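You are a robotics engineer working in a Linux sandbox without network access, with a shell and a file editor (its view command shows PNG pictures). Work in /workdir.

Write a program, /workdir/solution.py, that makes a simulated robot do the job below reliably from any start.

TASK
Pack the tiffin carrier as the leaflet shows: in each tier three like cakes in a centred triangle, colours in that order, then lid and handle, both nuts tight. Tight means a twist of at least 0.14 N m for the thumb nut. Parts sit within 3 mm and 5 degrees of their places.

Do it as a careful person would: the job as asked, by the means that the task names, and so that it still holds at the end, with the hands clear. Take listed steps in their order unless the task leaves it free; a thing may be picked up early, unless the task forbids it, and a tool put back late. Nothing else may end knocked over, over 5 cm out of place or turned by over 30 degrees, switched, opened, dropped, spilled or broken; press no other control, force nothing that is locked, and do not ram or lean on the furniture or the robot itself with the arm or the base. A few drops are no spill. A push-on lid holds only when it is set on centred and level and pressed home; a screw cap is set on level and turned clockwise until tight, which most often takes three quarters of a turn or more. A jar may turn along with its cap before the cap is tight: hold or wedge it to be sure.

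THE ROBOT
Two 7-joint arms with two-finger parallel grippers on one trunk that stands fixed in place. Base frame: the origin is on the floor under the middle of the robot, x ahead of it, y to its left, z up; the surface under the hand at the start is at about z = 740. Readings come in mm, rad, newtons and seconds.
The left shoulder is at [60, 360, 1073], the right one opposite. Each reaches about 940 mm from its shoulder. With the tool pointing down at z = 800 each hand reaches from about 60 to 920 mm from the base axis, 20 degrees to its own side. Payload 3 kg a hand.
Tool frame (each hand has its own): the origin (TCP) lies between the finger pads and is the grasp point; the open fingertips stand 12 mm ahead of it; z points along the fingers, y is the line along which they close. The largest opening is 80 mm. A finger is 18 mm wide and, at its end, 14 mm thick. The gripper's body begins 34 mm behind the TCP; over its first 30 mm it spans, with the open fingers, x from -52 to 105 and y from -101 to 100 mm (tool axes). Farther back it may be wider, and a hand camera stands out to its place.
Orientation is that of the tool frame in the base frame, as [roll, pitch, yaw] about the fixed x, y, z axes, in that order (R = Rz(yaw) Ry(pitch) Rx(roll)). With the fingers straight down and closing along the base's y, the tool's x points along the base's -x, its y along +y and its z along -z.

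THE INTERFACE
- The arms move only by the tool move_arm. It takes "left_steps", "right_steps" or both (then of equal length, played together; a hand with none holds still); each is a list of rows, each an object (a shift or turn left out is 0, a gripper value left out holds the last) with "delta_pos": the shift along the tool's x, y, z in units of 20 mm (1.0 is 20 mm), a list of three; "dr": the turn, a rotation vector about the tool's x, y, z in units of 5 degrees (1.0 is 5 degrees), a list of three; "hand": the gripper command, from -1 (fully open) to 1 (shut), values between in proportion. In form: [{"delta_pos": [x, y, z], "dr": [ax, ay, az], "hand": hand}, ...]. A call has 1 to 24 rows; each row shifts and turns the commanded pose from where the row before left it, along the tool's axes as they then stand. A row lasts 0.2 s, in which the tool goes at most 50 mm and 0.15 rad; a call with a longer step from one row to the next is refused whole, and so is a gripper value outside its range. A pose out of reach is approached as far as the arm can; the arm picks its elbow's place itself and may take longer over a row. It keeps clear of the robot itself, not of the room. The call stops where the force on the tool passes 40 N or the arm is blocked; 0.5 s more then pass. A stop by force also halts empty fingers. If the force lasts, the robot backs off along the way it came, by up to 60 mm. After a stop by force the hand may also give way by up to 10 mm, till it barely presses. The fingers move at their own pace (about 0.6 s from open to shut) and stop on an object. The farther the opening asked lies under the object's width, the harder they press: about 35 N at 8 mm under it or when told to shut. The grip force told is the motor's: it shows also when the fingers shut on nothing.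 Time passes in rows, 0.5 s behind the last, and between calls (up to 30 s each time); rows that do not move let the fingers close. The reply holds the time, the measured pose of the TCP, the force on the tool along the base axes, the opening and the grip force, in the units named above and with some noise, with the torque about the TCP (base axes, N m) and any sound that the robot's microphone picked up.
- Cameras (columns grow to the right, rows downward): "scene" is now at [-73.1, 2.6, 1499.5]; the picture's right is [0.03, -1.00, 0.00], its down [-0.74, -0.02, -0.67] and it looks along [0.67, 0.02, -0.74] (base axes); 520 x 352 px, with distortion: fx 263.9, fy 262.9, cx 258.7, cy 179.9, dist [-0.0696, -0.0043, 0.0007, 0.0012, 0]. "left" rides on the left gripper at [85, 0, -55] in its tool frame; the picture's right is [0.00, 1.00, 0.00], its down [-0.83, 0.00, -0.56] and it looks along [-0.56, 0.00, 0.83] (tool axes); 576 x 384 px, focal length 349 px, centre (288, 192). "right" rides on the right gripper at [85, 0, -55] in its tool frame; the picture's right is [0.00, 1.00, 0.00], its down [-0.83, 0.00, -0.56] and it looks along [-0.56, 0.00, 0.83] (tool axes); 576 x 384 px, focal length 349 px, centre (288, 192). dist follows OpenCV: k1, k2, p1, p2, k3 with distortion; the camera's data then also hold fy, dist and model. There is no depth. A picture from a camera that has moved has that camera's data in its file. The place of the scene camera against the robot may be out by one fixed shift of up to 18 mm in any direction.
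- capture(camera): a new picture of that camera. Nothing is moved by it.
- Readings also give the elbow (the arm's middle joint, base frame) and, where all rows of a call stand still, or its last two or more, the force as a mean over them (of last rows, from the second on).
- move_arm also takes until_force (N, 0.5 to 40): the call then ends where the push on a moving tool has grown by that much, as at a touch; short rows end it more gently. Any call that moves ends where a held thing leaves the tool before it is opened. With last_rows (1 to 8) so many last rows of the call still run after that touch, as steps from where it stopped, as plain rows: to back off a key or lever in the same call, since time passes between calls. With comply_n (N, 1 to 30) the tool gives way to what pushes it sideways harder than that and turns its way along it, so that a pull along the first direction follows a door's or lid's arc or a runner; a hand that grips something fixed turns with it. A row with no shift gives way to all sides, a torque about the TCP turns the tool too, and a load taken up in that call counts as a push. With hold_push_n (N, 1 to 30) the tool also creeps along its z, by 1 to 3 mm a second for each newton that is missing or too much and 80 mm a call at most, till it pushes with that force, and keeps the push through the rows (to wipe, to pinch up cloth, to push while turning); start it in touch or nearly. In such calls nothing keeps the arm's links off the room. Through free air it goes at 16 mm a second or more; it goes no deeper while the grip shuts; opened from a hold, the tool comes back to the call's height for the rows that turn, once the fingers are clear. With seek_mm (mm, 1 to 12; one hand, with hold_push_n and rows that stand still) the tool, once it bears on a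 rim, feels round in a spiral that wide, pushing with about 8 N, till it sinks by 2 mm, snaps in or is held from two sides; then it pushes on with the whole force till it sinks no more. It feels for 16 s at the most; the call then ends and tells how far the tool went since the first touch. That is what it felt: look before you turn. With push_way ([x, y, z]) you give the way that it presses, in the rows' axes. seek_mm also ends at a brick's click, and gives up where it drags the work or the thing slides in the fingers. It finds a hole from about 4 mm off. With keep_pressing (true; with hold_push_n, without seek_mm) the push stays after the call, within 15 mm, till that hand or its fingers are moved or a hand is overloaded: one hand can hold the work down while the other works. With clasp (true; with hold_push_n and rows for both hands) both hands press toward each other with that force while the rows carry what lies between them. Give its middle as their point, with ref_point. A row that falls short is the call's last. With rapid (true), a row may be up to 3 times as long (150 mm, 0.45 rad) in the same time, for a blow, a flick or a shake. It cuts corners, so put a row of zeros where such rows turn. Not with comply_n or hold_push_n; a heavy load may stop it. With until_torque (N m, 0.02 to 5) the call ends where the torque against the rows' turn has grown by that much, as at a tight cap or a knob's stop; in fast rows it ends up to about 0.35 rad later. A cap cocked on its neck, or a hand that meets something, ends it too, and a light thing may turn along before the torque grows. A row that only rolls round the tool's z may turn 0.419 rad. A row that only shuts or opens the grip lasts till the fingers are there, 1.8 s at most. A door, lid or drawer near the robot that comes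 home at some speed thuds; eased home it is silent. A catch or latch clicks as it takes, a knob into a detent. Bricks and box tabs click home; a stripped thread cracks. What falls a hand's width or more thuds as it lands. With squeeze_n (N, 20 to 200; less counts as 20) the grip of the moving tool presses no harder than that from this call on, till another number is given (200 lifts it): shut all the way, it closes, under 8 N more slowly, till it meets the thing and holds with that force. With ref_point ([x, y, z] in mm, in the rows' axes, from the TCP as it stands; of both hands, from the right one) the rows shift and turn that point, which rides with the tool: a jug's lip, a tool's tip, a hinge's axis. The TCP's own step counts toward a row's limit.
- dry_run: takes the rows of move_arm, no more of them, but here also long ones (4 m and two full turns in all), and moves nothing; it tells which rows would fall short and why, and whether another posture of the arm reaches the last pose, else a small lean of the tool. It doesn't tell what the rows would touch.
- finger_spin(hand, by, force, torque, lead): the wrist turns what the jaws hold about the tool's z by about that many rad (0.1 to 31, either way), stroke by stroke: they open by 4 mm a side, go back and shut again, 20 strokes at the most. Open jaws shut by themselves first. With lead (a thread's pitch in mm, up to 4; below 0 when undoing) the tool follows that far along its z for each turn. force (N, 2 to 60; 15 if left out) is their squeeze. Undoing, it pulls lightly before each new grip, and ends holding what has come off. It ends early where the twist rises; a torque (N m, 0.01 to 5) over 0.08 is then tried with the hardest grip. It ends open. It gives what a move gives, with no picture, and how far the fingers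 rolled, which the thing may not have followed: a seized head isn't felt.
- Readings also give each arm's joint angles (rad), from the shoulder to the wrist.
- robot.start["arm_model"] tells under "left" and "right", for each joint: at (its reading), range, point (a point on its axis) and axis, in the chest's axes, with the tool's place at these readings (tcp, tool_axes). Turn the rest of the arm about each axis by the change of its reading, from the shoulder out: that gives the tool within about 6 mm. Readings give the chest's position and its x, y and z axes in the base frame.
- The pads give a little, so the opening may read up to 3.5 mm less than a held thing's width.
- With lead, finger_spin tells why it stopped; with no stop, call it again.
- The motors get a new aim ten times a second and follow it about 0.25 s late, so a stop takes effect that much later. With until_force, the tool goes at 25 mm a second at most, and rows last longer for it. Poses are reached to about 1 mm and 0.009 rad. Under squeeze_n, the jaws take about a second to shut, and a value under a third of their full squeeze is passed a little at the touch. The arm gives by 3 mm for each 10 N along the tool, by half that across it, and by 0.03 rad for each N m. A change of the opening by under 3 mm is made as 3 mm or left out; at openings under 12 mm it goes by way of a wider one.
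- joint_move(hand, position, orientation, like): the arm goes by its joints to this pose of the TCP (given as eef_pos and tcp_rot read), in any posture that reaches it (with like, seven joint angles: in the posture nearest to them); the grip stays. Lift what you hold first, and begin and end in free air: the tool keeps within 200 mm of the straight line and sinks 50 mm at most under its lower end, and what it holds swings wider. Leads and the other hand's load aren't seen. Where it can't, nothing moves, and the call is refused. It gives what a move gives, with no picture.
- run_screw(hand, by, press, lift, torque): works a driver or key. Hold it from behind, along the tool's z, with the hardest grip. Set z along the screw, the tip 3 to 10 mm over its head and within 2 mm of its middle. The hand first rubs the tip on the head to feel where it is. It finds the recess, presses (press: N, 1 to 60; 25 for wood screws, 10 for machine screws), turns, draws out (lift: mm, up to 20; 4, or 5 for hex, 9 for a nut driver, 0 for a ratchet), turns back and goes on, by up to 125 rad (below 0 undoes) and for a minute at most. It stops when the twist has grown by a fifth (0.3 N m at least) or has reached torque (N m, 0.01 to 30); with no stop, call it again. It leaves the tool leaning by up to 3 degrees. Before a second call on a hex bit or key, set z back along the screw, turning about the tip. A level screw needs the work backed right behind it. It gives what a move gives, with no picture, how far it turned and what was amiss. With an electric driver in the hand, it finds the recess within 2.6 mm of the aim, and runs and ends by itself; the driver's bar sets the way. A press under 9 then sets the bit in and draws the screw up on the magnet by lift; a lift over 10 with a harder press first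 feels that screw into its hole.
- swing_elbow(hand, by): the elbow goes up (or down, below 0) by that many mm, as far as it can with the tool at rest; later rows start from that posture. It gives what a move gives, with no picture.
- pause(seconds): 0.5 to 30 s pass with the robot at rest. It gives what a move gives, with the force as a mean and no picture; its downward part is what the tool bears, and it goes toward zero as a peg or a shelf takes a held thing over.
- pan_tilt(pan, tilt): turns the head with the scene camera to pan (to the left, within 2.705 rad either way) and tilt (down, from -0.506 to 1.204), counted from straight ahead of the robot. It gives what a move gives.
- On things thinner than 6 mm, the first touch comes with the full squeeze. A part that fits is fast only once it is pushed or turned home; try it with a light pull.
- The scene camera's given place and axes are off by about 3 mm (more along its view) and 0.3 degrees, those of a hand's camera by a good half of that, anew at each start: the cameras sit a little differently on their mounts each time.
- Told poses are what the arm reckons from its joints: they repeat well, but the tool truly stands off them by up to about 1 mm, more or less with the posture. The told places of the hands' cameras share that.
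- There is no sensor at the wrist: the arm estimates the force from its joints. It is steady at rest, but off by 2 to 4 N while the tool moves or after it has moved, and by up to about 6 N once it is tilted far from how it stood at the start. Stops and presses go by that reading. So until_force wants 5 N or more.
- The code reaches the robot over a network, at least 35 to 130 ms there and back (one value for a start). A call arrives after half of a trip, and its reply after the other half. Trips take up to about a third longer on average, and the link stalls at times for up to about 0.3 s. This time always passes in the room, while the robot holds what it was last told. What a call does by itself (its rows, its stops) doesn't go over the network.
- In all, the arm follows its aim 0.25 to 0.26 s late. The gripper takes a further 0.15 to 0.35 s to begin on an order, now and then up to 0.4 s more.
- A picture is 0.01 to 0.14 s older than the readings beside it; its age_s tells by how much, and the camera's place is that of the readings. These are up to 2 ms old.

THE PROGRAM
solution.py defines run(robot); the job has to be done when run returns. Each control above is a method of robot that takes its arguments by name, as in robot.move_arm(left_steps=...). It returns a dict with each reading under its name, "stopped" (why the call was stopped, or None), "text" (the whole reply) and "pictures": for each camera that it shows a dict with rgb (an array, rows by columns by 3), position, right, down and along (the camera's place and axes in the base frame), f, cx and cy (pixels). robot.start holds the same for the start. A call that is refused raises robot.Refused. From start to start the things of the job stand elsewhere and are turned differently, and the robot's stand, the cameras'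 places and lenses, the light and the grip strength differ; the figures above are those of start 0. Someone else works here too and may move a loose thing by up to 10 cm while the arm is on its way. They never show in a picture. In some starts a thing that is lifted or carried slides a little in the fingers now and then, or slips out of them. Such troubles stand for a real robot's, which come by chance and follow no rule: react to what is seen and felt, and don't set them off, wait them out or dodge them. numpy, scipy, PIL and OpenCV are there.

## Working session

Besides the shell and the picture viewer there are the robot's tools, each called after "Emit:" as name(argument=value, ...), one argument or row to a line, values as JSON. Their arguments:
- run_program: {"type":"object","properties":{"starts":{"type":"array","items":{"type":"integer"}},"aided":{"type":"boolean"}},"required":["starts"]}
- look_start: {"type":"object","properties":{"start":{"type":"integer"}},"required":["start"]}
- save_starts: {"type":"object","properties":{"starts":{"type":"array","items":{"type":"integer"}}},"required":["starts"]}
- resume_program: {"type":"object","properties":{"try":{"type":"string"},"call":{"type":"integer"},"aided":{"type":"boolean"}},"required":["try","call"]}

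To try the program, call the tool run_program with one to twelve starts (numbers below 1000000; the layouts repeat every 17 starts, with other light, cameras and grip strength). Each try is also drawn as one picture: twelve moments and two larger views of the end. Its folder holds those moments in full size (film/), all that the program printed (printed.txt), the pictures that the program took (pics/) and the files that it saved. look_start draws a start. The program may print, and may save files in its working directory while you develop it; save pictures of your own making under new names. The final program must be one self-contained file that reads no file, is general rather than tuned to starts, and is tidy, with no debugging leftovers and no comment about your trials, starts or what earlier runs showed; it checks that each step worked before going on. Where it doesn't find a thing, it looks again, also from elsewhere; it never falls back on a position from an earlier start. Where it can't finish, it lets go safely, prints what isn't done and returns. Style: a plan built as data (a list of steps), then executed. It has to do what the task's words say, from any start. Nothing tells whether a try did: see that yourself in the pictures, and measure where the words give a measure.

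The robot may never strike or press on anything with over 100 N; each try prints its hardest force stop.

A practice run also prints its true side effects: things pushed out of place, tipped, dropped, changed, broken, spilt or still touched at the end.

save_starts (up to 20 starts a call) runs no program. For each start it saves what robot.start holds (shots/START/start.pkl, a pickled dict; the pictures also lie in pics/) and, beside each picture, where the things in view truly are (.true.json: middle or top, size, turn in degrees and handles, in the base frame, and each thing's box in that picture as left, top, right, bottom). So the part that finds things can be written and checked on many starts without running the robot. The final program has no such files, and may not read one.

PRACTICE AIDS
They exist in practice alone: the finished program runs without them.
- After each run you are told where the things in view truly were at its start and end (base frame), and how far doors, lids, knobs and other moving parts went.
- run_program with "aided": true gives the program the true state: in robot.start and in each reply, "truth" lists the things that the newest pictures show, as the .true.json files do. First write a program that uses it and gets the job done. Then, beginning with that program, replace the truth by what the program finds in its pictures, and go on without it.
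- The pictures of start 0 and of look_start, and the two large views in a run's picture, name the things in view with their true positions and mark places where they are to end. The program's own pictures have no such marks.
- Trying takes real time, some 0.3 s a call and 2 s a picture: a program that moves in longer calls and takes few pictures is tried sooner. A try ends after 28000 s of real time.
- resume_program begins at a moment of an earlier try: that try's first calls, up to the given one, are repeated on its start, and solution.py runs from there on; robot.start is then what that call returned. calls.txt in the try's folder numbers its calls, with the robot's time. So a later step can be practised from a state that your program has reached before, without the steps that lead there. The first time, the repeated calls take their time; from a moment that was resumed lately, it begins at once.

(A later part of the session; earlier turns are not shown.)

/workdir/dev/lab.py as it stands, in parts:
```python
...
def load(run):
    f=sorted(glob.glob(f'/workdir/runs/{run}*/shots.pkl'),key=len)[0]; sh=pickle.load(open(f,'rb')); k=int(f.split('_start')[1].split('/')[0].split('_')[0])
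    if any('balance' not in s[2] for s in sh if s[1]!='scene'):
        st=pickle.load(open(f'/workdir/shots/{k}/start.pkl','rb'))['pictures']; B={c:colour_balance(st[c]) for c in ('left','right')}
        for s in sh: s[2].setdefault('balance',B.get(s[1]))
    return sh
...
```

View /workdir/runs/032_start4/film.png

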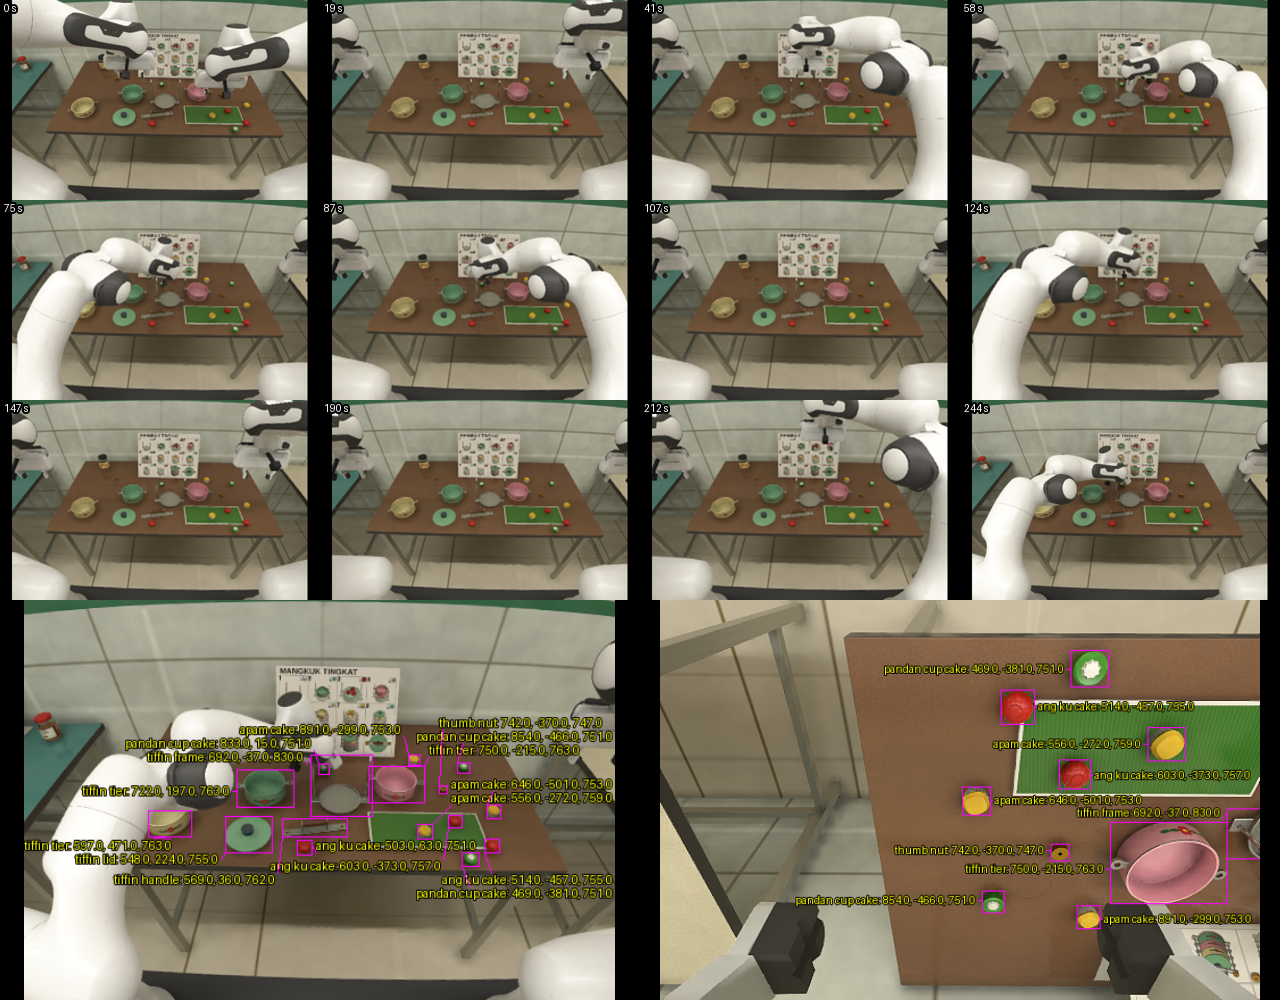

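```bash
cd /workdir; sed -i 's/<left joints allow[^>]*>//; s/<right joints allow[^>]*>//' runs/032_start*/log.txt; sed -n '25,45p' runs/032_start4/log.txt | cut -c1-230; echo; awk '$2>100 && $2<140' runs/032_start3/log.txt | cut -c1-260; grep -n "leant\|blocked\|40 N" runs/0[23]*/log.txt | cut -c1-250 | head -30
```

```text
[9] 64.5 r move_arm n2 [80.0]  -> [671.  -34.6 957.9] h -2.6 t 18.0 F [ 0.3  0.1 -1.6] M [ 0.35  0.22 -0.05] gap 79.9 grip 0.0  
[10] 69.8 r move_arm n15   -> [ 449.9 -519.8 1111.7] h -0.3 t 0.1 F [0.4 0.6 0.5] M [0.24 0.27 0.08] gap 79.9 grip 0.1  
[10] 74.0 l move_arm n17   -> [770.2  10.3 902.8] h 6.0 t 13.9 F [-2.1 -1.1  1.1] M [-0.1   0.04  0.19] gap 79.9 grip 0.1  
[10] 75.2 l move_arm n3   -> [770.4   9.6 858. ] h 6.1 t 14.0 F [ 0.  -3.4 -0.4] M [0.02 0.22 0.18] gap 79.9 grip 0.1  
[11] 77.8 l move_arm n3   -> [769.3   9.2 903.2] h 6.0 t 14.1 F [-0.5 -2.2 -1.4] M [0.12 0.51 0.15] gap 79.9 grip 0.1  
[11] 81.9 l move_arm n17   -> [ 450.8  520.5 1110.3] h -0.1 t 0.2 F [-1.2 -0.8 -3.7] M [-0.17 -0.01  0.05] gap 79.9 grip 0.0  
[11] 86.4 r move_arm n18   -> [767.6   4.6 887.4] h 11.0 t 13.7 F [ 1.5  1.8 -2.1] M [-0.07  0.26 -0.02] gap 79.9 grip 0.2  
[11] 87.4 r move_arm n2   -> [771.5   3.  858.7] h 11.0 t 14.2 F [ 1.  -0.1 -1. ] M [0.24 0.21 0.09] gap 79.9 grip 0.1  
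[12] 89.6 r move_arm n2   -> [772.    2.2 889.9] h 11.0 t 14.2 F [ 0.4  1.7 -3.4] M [-0.14  0.04 -0.06] gap 79.9 grip 0.1  
[12] 93.9 r move_arm n18   -> [ 450.1 -519.7 1110.5] h 0.3 t 0.2 F [-0.9  0.7 -0.3] M [ 0.13 -0.04  0.  ] gap 79.9 grip 0.1  
[12] 98.9 l move_arm n17   -> [771.2   9.2 904.9] h 5.9 t 13.8 F [-2.7 -3.  -0.6] M [ 0.05 -0.16  0.12] gap 79.9 grip 0.0  
[12] 100.8 l move_arm n3   -> [771.1   7.9 858.2] h 6.3 t 14.1 F [-2.3 -2.  -1.9] M [ 0.18 -0.11  0.24] gap 79.9 grip 0.0  
[13] 103.4 l move_arm n3   -> [770.8   8.3 903.2] h 6.3 t 14.1 F [-1.  -1.2 -0.8] M [-0.12  0.01  0.21] gap 79.9 grip 0.1  
[13] 107.3 l move_arm n17   -> [ 451.5  520.8 1109.7] h -0.3 t 0.2 F [-0.5 -0.8 -1.1] M [-0.06  0.11 -0.06] gap 79.9 grip 0.0  
[13] 111.7 r move_arm n18   -> [772.4   2.5 888.3] h 10.5 t 14.1 F [-0.4  1.3 -0.5] M [-0.06  0.22 -0.09] gap 79.9 grip 0.1  
[13] 112.7 r move_arm n2   -> [771.5   2.9 859.3] h 11.1 t 13.9 F [-0.7  0.3  0.3] M [0.08 0.18 0.14] gap 79.9 grip 0.0  
[14] 114.9 r move_arm n2   -> [771.4   2.7 889.1] h 11.1 t 13.9 F [ 0.1  0.1 -0.4] M [0.15 0.08 0.13] gap 79.9 grip 0.1  
[14] 119.3 r move_arm n18   -> [ 449.9 -520.3 1110.9] h 0.2 t 0.1 F [ 0.6  0.3 -2.2] M [0.11 0.32 0.01] gap 79.9 grip 0.1  
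[14] 123.6 l move_arm n17   -> [772.5  10.9 903.5] h 5.9 t 14.2 F [-1.3 -2.4  1. ] M [-0.02  0.13  0.17] gap 79.9 grip 0.2  
[14] 124.8 l move_arm n3   -> [771.5   9.4 858.7] h 6.5 t 13.7 F [-0.6 -0.3  0.5] M [-0.23  0.16  0.14] gap 79.9 grip 0.0  
[15] 127.4 l move_arm n3   -> [771.3   9.2 904.2] h 6.3 t 13.7 F [-0.6 -1.2 -0.9] M [ 0.1  -0.14  0.14] gap 79.9 grip 0.0  

[11] 100.9 l move_arm n3   -> [560.3 440.  786.7] h -40.0 t 0.4 F [ 1.1 -0.2 -1.2] M [-0.02  0.1   0.06] gap 33.0 grip 2.2  
[11] 102.3 l move_arm n4   -> [559.3 440.8 767.8] h -39.5 t 0.4 F [ 0.5  0.4 -1.2] M [-0.06  0.14  0.15] gap 33.0 grip 1.9  
[11] 103.4 l move_arm n2   -> [560.9 440.2 767.7] h -40.0 t 0.4 F [ 0.3  0.4 -1.6] M [-0.11 -0.01  0.04] gap 33.0 grip 1.9  
[11] 104.4 l move_arm n2   -> [559.6 440.  768. ] h -40.0 t 0.4 F [ 1.4  1.2 -2.2] M [-0.17  0.25 -0.02] gap 33.0 grip 1.4  
[11] 105.4 l move_arm n2   -> [559.8 440.3 766.8] h -40.0 t 0.4 F [ 1.6  1.4 -2.5] M [-0.34  0.23 -0.23] gap 33.0 grip 1.9  
[11] 106.5 l move_arm n2   -> [559.6 440.  761.6] h -40.0 t 0.3 F [ 2.3  1.8 -1.4] M [-0.19  0.16  0.06] gap 33.0 grip 1.7  
[11] 107.5 l move_arm n2   -> [559.9 440.  761.8] h -39.7 t 0.1 F [ 2.1  2.1 -1.4] M [-0.33  0.26 -0.02] gap 33.0 grip 1.7  
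[11] 108.9 l move_arm n2 [41.0]  -> [559.9 439.8 761.8] h -39.7 t 0.1 F [ 2.1  1.8 -1. ] M [-0.3   0.26 -0.02] gap 41.0 grip 0.2  
[11] 110.5 l move_arm n5   -> [559.8 439.7 806.7] h -39.7 t 0.1 F [ 1.4  2.2 -0.4] M [-0.21  0.17 -0.02] gap 41.0 grip 0.2  
[11] 113.7 l move_arm n12   -> [712.7  83.4 953.2] h 8.9 t 10.3 F [-0.5  1.9 -0.6] M [-0.36 -0.14  0.05] gap 41.0 grip 0.0  
[11] 115.1 l move_arm n2 [80.0]  -> [712.8  83.7 953.2] h 8.9 t 10.2 F [-0.3  2.4 -0.7] M [-0.33 -0.13  0.04] gap 79.8 grip 0.0  
[12] 119.0 l move_arm n13   -> [702.1  68.2 884.3] h -68.0 t 0.3 F [0.9 1.8 1.6] M [-0.33  0.09  0.29] gap 79.8 grip 0.0  
[12] 120.2 l move_arm n3   -> [701.2  68.7 809.2] h -68.4 t 0.2 F [ 0.5  1.  -1. ] M [-0.09  0.17  0.03] gap 79.8 grip 0.0  
[12] 122.0 l move_arm n2 [24.0]  -> [701.4  68.4 809.4] h -68.4 t 0.3 F [ 0.1  1.2 -1.9] M [-0.15  0.17 -0.11] gap 24.2 grip 0.0  
[13] 123.6 l move_arm n4   -> [702.1  68.6 789.4] h -68.4 t 0.3 F [2.  2.2 0.3] M [-0.18  0.03  0.05] gap 24.2 grip 0.0  
[13] 126.4 l move_arm n11  {'until_force': 8} -> [701.8  68.5 761.1] h -68.4 t 0.1 F [ 1.7 -0.1  0. ] M [-0.01  0.17 -0.02] gap 24.2 grip 0.0  
[13] 127.9 l move_arm n2 [0.0]  -> [701.8  68.6 761.2] h -68.5 t 0.1 F [1.7 0.5 0.1] M [-0.06  0.22 -0.02] gap 4.3 grip 24.2  
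[13] 130.9 l move_arm n18   -> [617.5  67.  760. ] h -68.5 t 0.2 F [ 4.2  0.6 -0.1] M [ 0.01  0.4  -0.13] gap 4.3 grip 24.0 stopped in row 12 (left hand): the force on the tool passed its limit at 40 N (the readings are from after the  <stops so far: 1, the ha
[13] 132.3 l move_arm n2 [13.3]  -> [617.5  67.  760.2] h -68.5 t 0.2 F [3.5 0.8 0.4] M [-0.01  0.34 -0.1 ] gap 13.3 grip 0.0   <stops so far: 1, the hardest at 40 N>
[13] 134.0 l move_arm n5   -> [617.4  67.8 883.9] h -68.4 t 0.2 F [1.1 2.3 0.1] M [-0.18 -0.12 -0.03] gap 13.3 grip 0.1   <stops so far: 1, the hardest at 40 N>
[13] 137.7 l move_arm n15   -> [ 449.5  520.2 1109.6] h -0.1 t 0.2 F [ 1.1  1.  -0.7] M [-0.19  0.09 -0.03] gap 13.3 grip 0.0   <stops so far: 1, the hardest at 40 N>
[13] 139.5 l move_arm n2 [80.0]  -> [ 450.5  520.1 1109.5] h -0.1 t 0.2 F [ 0.7  0.8 -0.5] M [-0.26  0.02  0.1 ] gap 80.0 grip 0.0   <stops so far: 1, the hardest at 40 N>
runs/032_start3/log.txt:61:[13] 130.9 l move_arm n18   -> [617.5  67.  760. ] h -68.5 t 0.2 F [ 4.2  0.6 -0.1] M [ 0.01  0.4  -0.13] gap 4.3 grip 24.0 stopped in row 12 (left hand): the force on the tool passed its limit at 40 N (the readings are fro
runs/032_start3/log.txt:62:[13] 132.3 l move_arm n2 [13.3]  -> [617.5  67.  760.2] h -68.5 t 0.2 F [3.5 0.8 0.4] M [-0.01  0.34 -0.1 ] gap 13.3 grip 0.0   <stops so far: 1, the hardest at 40 N>
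runs/032_start3/log.txt:63:[13] 134.0 l move_arm n5   -> [617.4  67.8 883.9] h -68.4 t 0.2 F [1.1 2.3 0.1] M [-0.18 -0.12 -0.03] gap 13.3 grip 0.1   <stops so far: 1, the hardest at 40 N>
runs/032_start3/log.txt:64:[13] 137.7 l move_arm n15   -> [ 449.5  520.2 1109.6] h -0.1 t 0.2 F [ 1.1  1.  -0.7] M [-0.19  0.09 -0.03] gap 13.3 grip 0.0   <stops so far: 1, the hardest at 40 N>
runs/032_start3/log.txt:65:[13] 139.5 l move_arm n2 [80.0]  -> [ 450.5  520.1 1109.5] h -0.1 t 0.2 F [ 0.7  0.8 -0.5] M [-0.26  0.02  0.1 ] gap 80.0 grip 0.0   <stops so far: 1, the hardest at 40 N>
runs/032_start3/log.txt:66:[13] 140.9 l move_arm n4   -> [ 469.5  449.7 1105.2] h 0.1 t 18.1 F [ 1.7  1.4 -1.7] M [-0.41  0.08  0.11] gap 80.0 grip 0.1   <stops so far: 1, the hardest at 40 N>
runs/032_start3/log.txt:67:[14] 143.2 l move_arm n7   -> [ 700.4  450.3 1104.8] h 0.2 t 8.1 F [ 1.5  0.3 -0.8] M [-0.07  0.2  -0.02] gap 80.0 grip 0.1   <stops so far: 1, the hardest at 40 N>
runs/032_start3/log.txt:68:[15] 145.9 l move_arm n9   -> [ 679.3  169.9 1105.8] h -0.3 t 8.0 F [ 2.8  1.4 -2.6] M [-0.22  0.57  0.03] gap 80.0 grip 0.0   <stops so far: 1, the hardest at 40 N>
runs/032_start3/log.txt:69:[16] 148.1 l move_arm n7   -> [ 469.4  170.1 1104.1] h -0.1 t 17.7 F [ 2.2  0.  -1.1] M [0.02 0.34 0.11] gap 80.0 grip 0.2   <stops so far: 1, the hardest at 40 N>
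runs/032_start3/log.txt:70:[17] 151.0 l move_arm n10   -> [ 448.7  519.7 1110.6] h 0.1 t 0.2 F [ 2.9  0.9 -0.6] M [-0.2   0.24 -0.1 ] gap 80.0 grip 0.0   <stops so far: 1, the hardest at 40 N>
runs/032_start3/log.txt:71:[17] 152.0 r move_arm n2 [80.0]  -> [ 448.3 -519.1 1108.8] h 0.0 t 0.4 F [ 0.7  2.1 -1.4] M [-0.36  0.13  0.  ] gap 80.0 grip 0.0   <stops so far: 1, the hardest at 40 N>
runs/032_start3/log.txt:72:[17] 153.9 r move_arm n6   -> [ 470.  -359.7 1105. ] h -0.1 t 17.9 F [-1.  -0.7 -3. ] M [ 0.    0.13 -0.02] gap 80.0 grip 0.0   <stops so far: 1, the hardest at 40 N>
runs/032_start3/log.txt:73:[18] 156.2 r move_arm n7   -> [ 699.7 -360.3 1104.6] h 0.1 t 8.1 F [ 0.1  0.1 -1.4] M [-0.09  0.09  0.14] gap 80.0 grip 0.0   <stops so far: 1, the hardest at 40 N>
runs/032_start3/log.txt:74:[19] 158.9 r move_arm n9   -> [ 680.1  -80.5 1104.9] h -0.0 t 8.1 F [ 0.3  1.  -2.1] M [-0.09  0.01  0.16] gap 80.0 grip 0.1   <stops so far: 1, the hardest at 40 N>
runs/032_start3/log.txt:75:[20] 161.1 r move_arm n7   -> [ 469.6  -80.1 1105.4] h -0.2 t 17.6 F [-0.6  0.1 -1.3] M [-0.06 -0.1   0.  ] gap 80.0 grip 0.1   <stops so far: 1, the hardest at 40 N>
runs/032_start3/log.txt:76:[21] 175.5 r move_arm n13   -> [ 452.6 -520.1 1108.4] h 0.3 t 0.5 F [ 0.3  1.7 -0.4] M [-0.19  0.16  0.12] gap 80.0 grip 0.2   <stops so far: 1, the hardest at 40 N>
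runs/032_start3/log.txt:77:[21] 176.5 r move_arm n2   -> [ 450.3 -520.1 1110.5] h 0.3 t 0.3 F [ 1.   0.9 -0.2] M [0.01 0.21 0.12] gap 80.0 grip 0.1   <stops so far: 1, the hardest at 40 N>
runs/032_start3/log.txt:78:[21] 180.2 l move_arm n14   -> [685.2  90.5 960.7] h 6.5 t 26.1 F [ 0.9  0.9 -2.3] M [0.04 0.28 0.2 ] gap 80.0 grip 0.0   <stops so far: 1, the hardest at 40 N>
runs/032_start3/log.txt:79:[22] 185.2 l move_arm n18   -> [737.3  91.9 854. ] h -88.0 t 0.0 F [ 0.8  2.  -0.1] M [-0.26 -0.11  0.25] gap 80.0 grip 0.1   <stops so far: 1, the hardest at 40 N>
runs/032_start3/log.txt:80:[22] 186.4 l move_arm n3   -> [737.1  92.3 808.6] h -87.9 t 0.0 F [ 2.7  1.8 -1.1] M [-0.2   0.13  0.18] gap 80.0 grip 0.1   <stops so far: 1, the hardest at 40 N>
runs/032_start3/log.txt:81:[22] 188.3 l move_arm n2 [24.0]  -> [737.3  92.4 809.1] h -87.9 t 0.0 F [ 2.9  2.  -0.9] M [-0.26  0.21  0.18] gap 23.7 grip 0.1   <stops so far: 1, the hardest at 40 N>
runs/032_start3/log.txt:82:[23] 189.9 l move_arm n4   -> [737.1  92.8 788.2] h -87.9 t 0.0 F [ 1.9  1.7 -1.1] M [-0.14  0.06  0.09] gap 23.7 grip 0.0   <stops so far: 1, the hardest at 40 N>
runs/032_start3/log.txt:83:[23] 192.9 l move_arm n11  {'until_force': 8} -> [737.1  93.  761.7] h -87.6 t 0.6 F [ 0.9  0.8 -0.5] M [-0.15  0.08  0.22] gap 23.7 grip 0.1   <stops so far: 1, the hardest at 40 N>
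runs/032_start3/log.txt:84:[23] 194.6 l move_arm n2 [0.0]  -> [737.   93.  761.8] h -87.4 t 0.5 F [ 0.5  0.8 -0.4] M [-0.07 -0.02  0.26] gap 4.3 grip 23.8   <stops so far: 1, the hardest at 40 N>
runs/032_start3/log.txt:85:[23] 197.3 l move_arm n7   -> [692.7  92.8 761.9] h -87.5 t 0.5 F [ 1.8  2.1 -2.8] M [-0.12  0.22  0.04] gap 4.3 grip 24.1   <stops so far: 1, the hardest at 40 N>
runs/032_start3/log.txt:86:[23] 199.5 l move_arm n2 [24.0]  -> [692.7  92.7 761.8] h -87.5 t 0.5 F [ 2.2  2.1 -1.8] M [-0.1   0.08 -0.03] gap 24.3 grip 0.1   <stops so far: 1, the hardest at 40 N>
runs/032_start3/log.txt:87:[23] 201.2 l move_arm n5   -> [691.9  93.  806.6] h -87.5 t 0.4 F [ 2.1  1.  -1.7] M [-0.01  0.15  0.13] gap 24.3 grip 0.2   <stops so far: 1, the hardest at 40 N>
runs/032_start3/log.txt:88:[23] 202.6 l move_arm n3   -> [692.3  92.9 869.1] h -87.6 t 0.5 F [ 0.   1.8 -0.7] M [-0.26 -0.13  0.07] gap 24.3 grip 0.0   <stops so far: 1, the hardest at 40 N>
runs/032_start3/log.txt:89:[23] 206.6 l move_arm n17   -> [639.3  90.6 959.2] h 4.8 t 26.0 F [ 0.6  0.8 -1.6] M [-0.01 -0.01  0.18] gap 24.3 grip 0.0   <stops so far: 1, the hardest at 40 N>
runs/032_start3/log.txt:90:[23] 208.4 l move_arm n2 [80.0]  -> [639.3  90.7 959. ] h 4.8 t 26.0 F [ 0.7  0.7 -1.8] M [-0.01  0.    0.18] gap 79.7 grip 0.1   <stops so far: 1, the hardest at 40 N>
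```

```bash
cd /workdir; cat dev/lab.py; cat tmp/v.py; cat tmp/ed.py; python -c "
import pickle
s=pickle.load(open('shots/0/start.pkl','rb'))
import pprint; pprint.pprint(s['arm_model'])"
```

```text
import sys,pickle,glob,os
sys.path.insert(0,'/workdir/dev')
for f in sorted(glob.glob('/workdir/dev/p[0-9]_*.py')): exec(compile(open(f).read(),f,'exec'))
np.set_printoptions(suppress=True,precision=2,linewidth=170)
def load(run):
    f=sorted(glob.glob(f'/workdir/runs/{run}*/shots.pkl'),key=len)[0]; sh=pickle.load(open(f,'rb')); k=int(f.split('_start')[1].split('/')[0].split('_')[0])
    if any('balance' not in s[2] for s in sh if s[1]!='scene'):
        st=pickle.load(open(f'/workdir/shots/{k}/start.pkl','rb'))['pictures']; B={c:colour_balance(st[c]) for c in ('left','right')}
        for s in sh: s[2].setdefault('balance',B.get(s[1]))
    return sh
NOM=np.eye(4); _a=math.atan2(85,125); NOM[:3]=np.c_[[0,1,0],[-math.cos(_a),0,-math.sin(_a)],[-math.sin(_a),0,math.cos(_a)],[85,0,-55]]
def view(s,mount=None):
    tag,c,r=s; mount=r.get('mount',np.zeros(6)) if mount is None else mount; p=r['pictures'][c]
    told=np.eye(4); told[:3]=np.c_[p['right'],p['down'],p['along'],p['position']]
    gap=r['state'][c+'_finger_gap'] if 'state' in r else 80
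    return View(p,told@inverse(NOM),gap,mount,r['balance'])
def draw(v,bodies,screens=(),zoom=2,fitted=True,crop=None):
    im=np.clip(v.rgb[...,::-1],0,255).astype(np.uint8); im=cv2.resize(im,None,fx=zoom,fy=zoom,interpolation=cv2.INTER_CUBIC)
    cam=v.camera
    if fitted and hasattr(v,'fitted'): v.camera=v.fitted
    sol=list(bodies)+list(screens); allp=[]
    for b in bodies:
        P,T,W=v.edges_of(b,sol)
        if not len(P): continue
        X=carried(b.pose,P); t,n,tr=v.find_edges(X,T@b.pose[:3,:3].T,W,1.5); uv=v.project(X); allp.append(uv)
        ok=(np.abs(((t-uv)*n).sum(1))<1)&(tr>.3)
        for u,o in zip(uv,ok): cv2.circle(im,tuple(((u+.5)*zoom*16-8).astype(int)),10,(255,0,0) if o else (0,0,255),-1,cv2.LINE_AA,4)
    v.camera=cam
    if crop and allp:
        a=np.vstack(allp); c=(a.min(0)+a.max(0))/2*zoom; h=(a.max(0)-a.min(0)).max()/2*zoom+12*zoom
        M=np.array([[1,0,h-c[0]],[0,1,h-c[1]]])*(crop/2/h); im=cv2.warpAffine(im,M,(crop,crop),flags=cv2.INTER_LINEAR)
    return np.ascontiguousarray(im[::-1,::-1])
def tile(ims,cols,out='/workdir/tmp/s.png'):
    ims=list(ims)
    while len(ims)%cols: ims.append(ims[0]*0)
    cv2.imwrite(out,np.vstack([np.hstack(ims[i:i+cols]) for i in range(0,len(ims),cols)]))
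def desc(b): return '%s yaw %.2f tilt %.2f sup %.2f n %d'%(place_of(b.pose),yaw_of(b.pose),tilt_of(b.pose),b.support,b.seen)
def groups(items):
    """items: (body, views). Per edge group: least-squares outward and upward offset in mm."""
    G={}
    for b,views in items:
        for v in views:
            cam=v.camera; v.camera=v.fitted
            for k,e in enumerate(b.kind.edges(carried(inverse(b.pose),v.eye))):
                if not len(e.points): continue
                X=carried(b.pose,e.points); s=v.shows(X,[b])
                if s.sum()<2: continue
                X=X[s]; T=e.tangents[s]@b.pose[:3,:3].T; t,n,tr=v.find_edges(X,T,np.tile(e.tint,(len(X),1)),2.5); uv=v.project(X)
                out=np.cross(T,UP); vert=norm(out)<.3
                out[vert]=np.cross(T,v.eye-X)[vert]; out=unit(out)
                G.setdefault(k,[]).append(np.c_[((v.project(X+out)-uv)*n).sum(1),((v.project(X+UP)-uv)*n).sum(1),((t-uv)*n).sum(1),tr])
            v.camera=cam
    for k,g in G.items():
        g=np.vstack(g); x=np.zeros(2)
        for c in (2,1,.7,.5,.5,.5):
            w=g[:,3]/(1+((g[:,2]-g[:,:2]@x)/c)**2)**2
            x=np.linalg.solve(g[:,:2].T@(g[:,:2]*w[:,None])+np.eye(2)*.05,g[:,:2].T@(w*g[:,2]))
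        r=g[:,2]-g[:,:2]@x; ok=(np.abs(r)<1)&(g[:,3]>.3)
        print(' group',k,'n',len(g),'out %.2f up %.2f'%tuple(x),'inl %.2f rms %.2f'%(ok.mean(),np.sqrt((r[ok]**2).mean()) if ok.any() else 0))
def survey_shots(k): return load(f'{"009" if k<9 else "010"}_start{k}')
def true_things(shots):
    out=[]
    for s in shots:
        for t in s[2].get('truth',[]):
            if not any(u['name']==t['name'] and norm(np.subtract(u['centre'],t['centre']))<12 for u in out): out.append(t)
    return out
KEY={'frame':'frame','green tier':'tier','pink tier':'tier','cream tier':'tier','lid':'lid','handle':'handle','thumb nut':'nut','red cake':'ang','green cake':'pandan','yellow cake':'apam'}
def match(thing,T):
    c=[t for t in T if KEY.get(thing.kind.name,'#') in t['name']]
    if not c: return None
    t=min(c,key=lambda t:norm(vec(*t['centre'][:2])-thing.place[:2]))
    return np.r_[thing.place[:2]-t['centre'][:2],thing.place[2]-(t['centre'][2]-t['size'][2]/2),wrap(yaw_of(thing.pose)-t['yaw'],180) if thing.kind.period else 0]
KINDS={k.name:k for k in STOCK}
class FakeRobot:
    def __init__(s,state):
        s.start={'chest position':[0,0,1073],'pictures':{c:{'rgb':np.zeros((8,8,3),np.uint8)} for c in ('left','right')},**state}
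def room_at(shot,cls=None):
    r=shot[2]; H=(cls or Packer)(FakeRobot(r['state']))
    for n,p,packed,held in r['things']:
        t=Thing(KINDS[n],p); H.things.append(t)
        if packed: H.packed.append(t)
        if held: H.held=t
    H.table_top=np.float32([[390,-620],[1090,-620],[1090,680],[390,680]]).reshape(-1,1,2)
    return H
def LOG(*a): pass
exec(open('/workdir/dev/lab.py').read())
sh=load(sys.argv[1]); ims=[]
for i in eval(sys.argv[2]):
    H=room_at(sh[i]); v=view(sh[i]); things=[t for t in H.things if t.kind.edges] if len(sys.argv)>5 else []
    im=draw(v,things,zoom=float(sys.argv[4])); cv2.putText(im,str(i),(5,25),0,.8,(0,255,255),2); ims.append(im)
tile(ims,int(sys.argv[3]))
def sub(f,a,b):
    f='/workdir/dev/'+f; s=open(f).read(); assert s.count(a)==1,(f,a[:60],s.count(a)); open(f,'w').write(s.replace(a,b))
def between(f,a,z,b):
    f='/workdir/dev/'+f; s=open(f).read(); assert s.count(a)==1,(f,a[:60],s.count(a)); i=s.index(a); j=s.index(z,i+1) if z else len(s); open(f,'w').write(s[:i]+b+s[j:])
{'left': {'at': [0.04555, -0.35046, 0.0473, 2.49565, 0.01937, 0.99641, 0.07976],
          'axis': [[0.0, 0.0, -1.0],
                   [0.0456, 0.999, 0.0],
                   [0.3429, -0.0156, -0.9392],
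                   [0.09, 0.9958, 0.0163],
                   [-0.8367, 0.0667, 0.5437],
                   [0.0795, 0.9968, 0.0],
                   [0.0003, 0.0, 1.0]],
          'point': [[60.0, 360.0, 0.0],
                    [60.0, 360.0, 0.0],
                    [-48.4, 364.9, 296.8],
                    [28.8, 357.5, 325.1],
                    [394.6, 326.7, 185.6],
                    [394.6, 326.7, 185.6],
                    [482.3, 319.8, 78.5]],
          'range': [[-2.86234, 2.86234],
                    [-1.72788, 1.72788],
                    [-2.86234, 2.86234],
                    [0.10472, 3.03687],
                    [-2.86234, 2.86234],
                    [-0.57596, 3.12414],
                    [-3.64774, 2.07694]],
          'slides': [False, False, False, False, False, False, False],
          'tcp': [482.3, 319.8, -21.5],
          'tool_axes': [[-1.0, -0.0003, 0.0003],
                        [-0.0003, 1.0, 0.0],
                        [-0.0003, 0.0, -1.0]]},
 'right': {'at': [0.20176,
                  0.06074,
                  0.08657,
                  2.02737,
                  -0.00628,
                  1.05208,
                  0.29077],
           'axis': [[0.0, 0.0, 1.0],
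                    [-0.2005, 0.9797, 0.0],
                    [0.0595, 0.0122, 0.9982],
                    [-0.2843, 0.9587, 0.0053],
                    [0.8326, 0.2496, -0.4944],
                    [-0.2873, 0.9579, -0.0002],
                    [0.0016, 0.0003, -1.0]],
           'point': [[60.0, -360.0, 0.0],
                     [60.0, -360.0, 0.0],
                     [78.8, -356.2, 315.4],
                     [157.7, -332.7, 310.4],
                     [516.7, -225.6, 192.3],
                     [516.7, -225.6, 192.3],
                     [601.1, -200.3, 85.4]],
           'range': [[-2.86234, 2.86234],
                     [-1.72788, 1.72788],
                     [-2.86234, 2.86234],
                     [0.10472, 3.03687],
                     [-2.86234, 2.86234],
                     [-0.57596, 3.12414],
                     [-3.64774, 2.07694]],
           'slides': [False, False, False, False, False, False, False],
           'tcp': [601.3, -200.3, -14.6],
           'tool_axes': [[-1.0, -0.0007, -0.0016],
                         [-0.0007, 1.0, 0.0003],
                         [0.0016, 0.0003, -1.0]]}}
```

```bash
cd /workdir; ls runs/032_start4/film; python - <<'E'
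import cv2,glob,numpy as np
f=sorted(glob.glob('runs/032_start4/film/*'))
ims=[cv2.imread(x) for x in f]; print([i.shape for i in ims][:3])
a=cv2.resize(ims[0],None,fx=2.4,fy=2.4,interpolation=cv2.INTER_CUBIC)
b=cv2.resize(ims[11][40:220,100:360],None,fx=4.8,fy=4.8,interpolation=cv2.INTER_CUBIC)
w=max(a.shape[1],b.shape[1]); pad=lambda i:np.pad(i,((0,0),(0,w-i.shape[1]),(0,0)))
cv2.imwrite('tmp/a.png',np.vstack([pad(a[:520]),pad(b[:700])]))
E
python tmp/v.py 032_start3 "[12,13,16,22]" 2 1.2 e; sed -n 61p runs/032_start3/log.txt; grep -n "130\.\|129\.\|127\." runs/032_start3/calls.txt | head
```

```text
00_0s.png
01_19s.png
02_41s.png
03_58s.png
04_75s.png
05_87s.png
06_107s.png
07_124s.png
08_147s.png
09_190s.png
10_212s.png
11_244s.png
[(400, 640, 3), (400, 640, 3), (400, 640, 3)]
[13] 130.9 l move_arm n18   -> [617.5  67.  760. ] h -68.5 t 0.2 F [ 4.2  0.6 -0.1] M [ 0.01  0.4  -0.13] gap 4.3 grip 24.0 stopped in row 12 (left hand): the force on the tool passed its limit at 40 N (the readings are from after the  <stops so far: 1, the hardest at 40 N>
74:74 127.9 s move_arm
75:75 130.9 s move_arm
617:617 1127.7 s move_arm
618:618 1129.3 s move_arm
```

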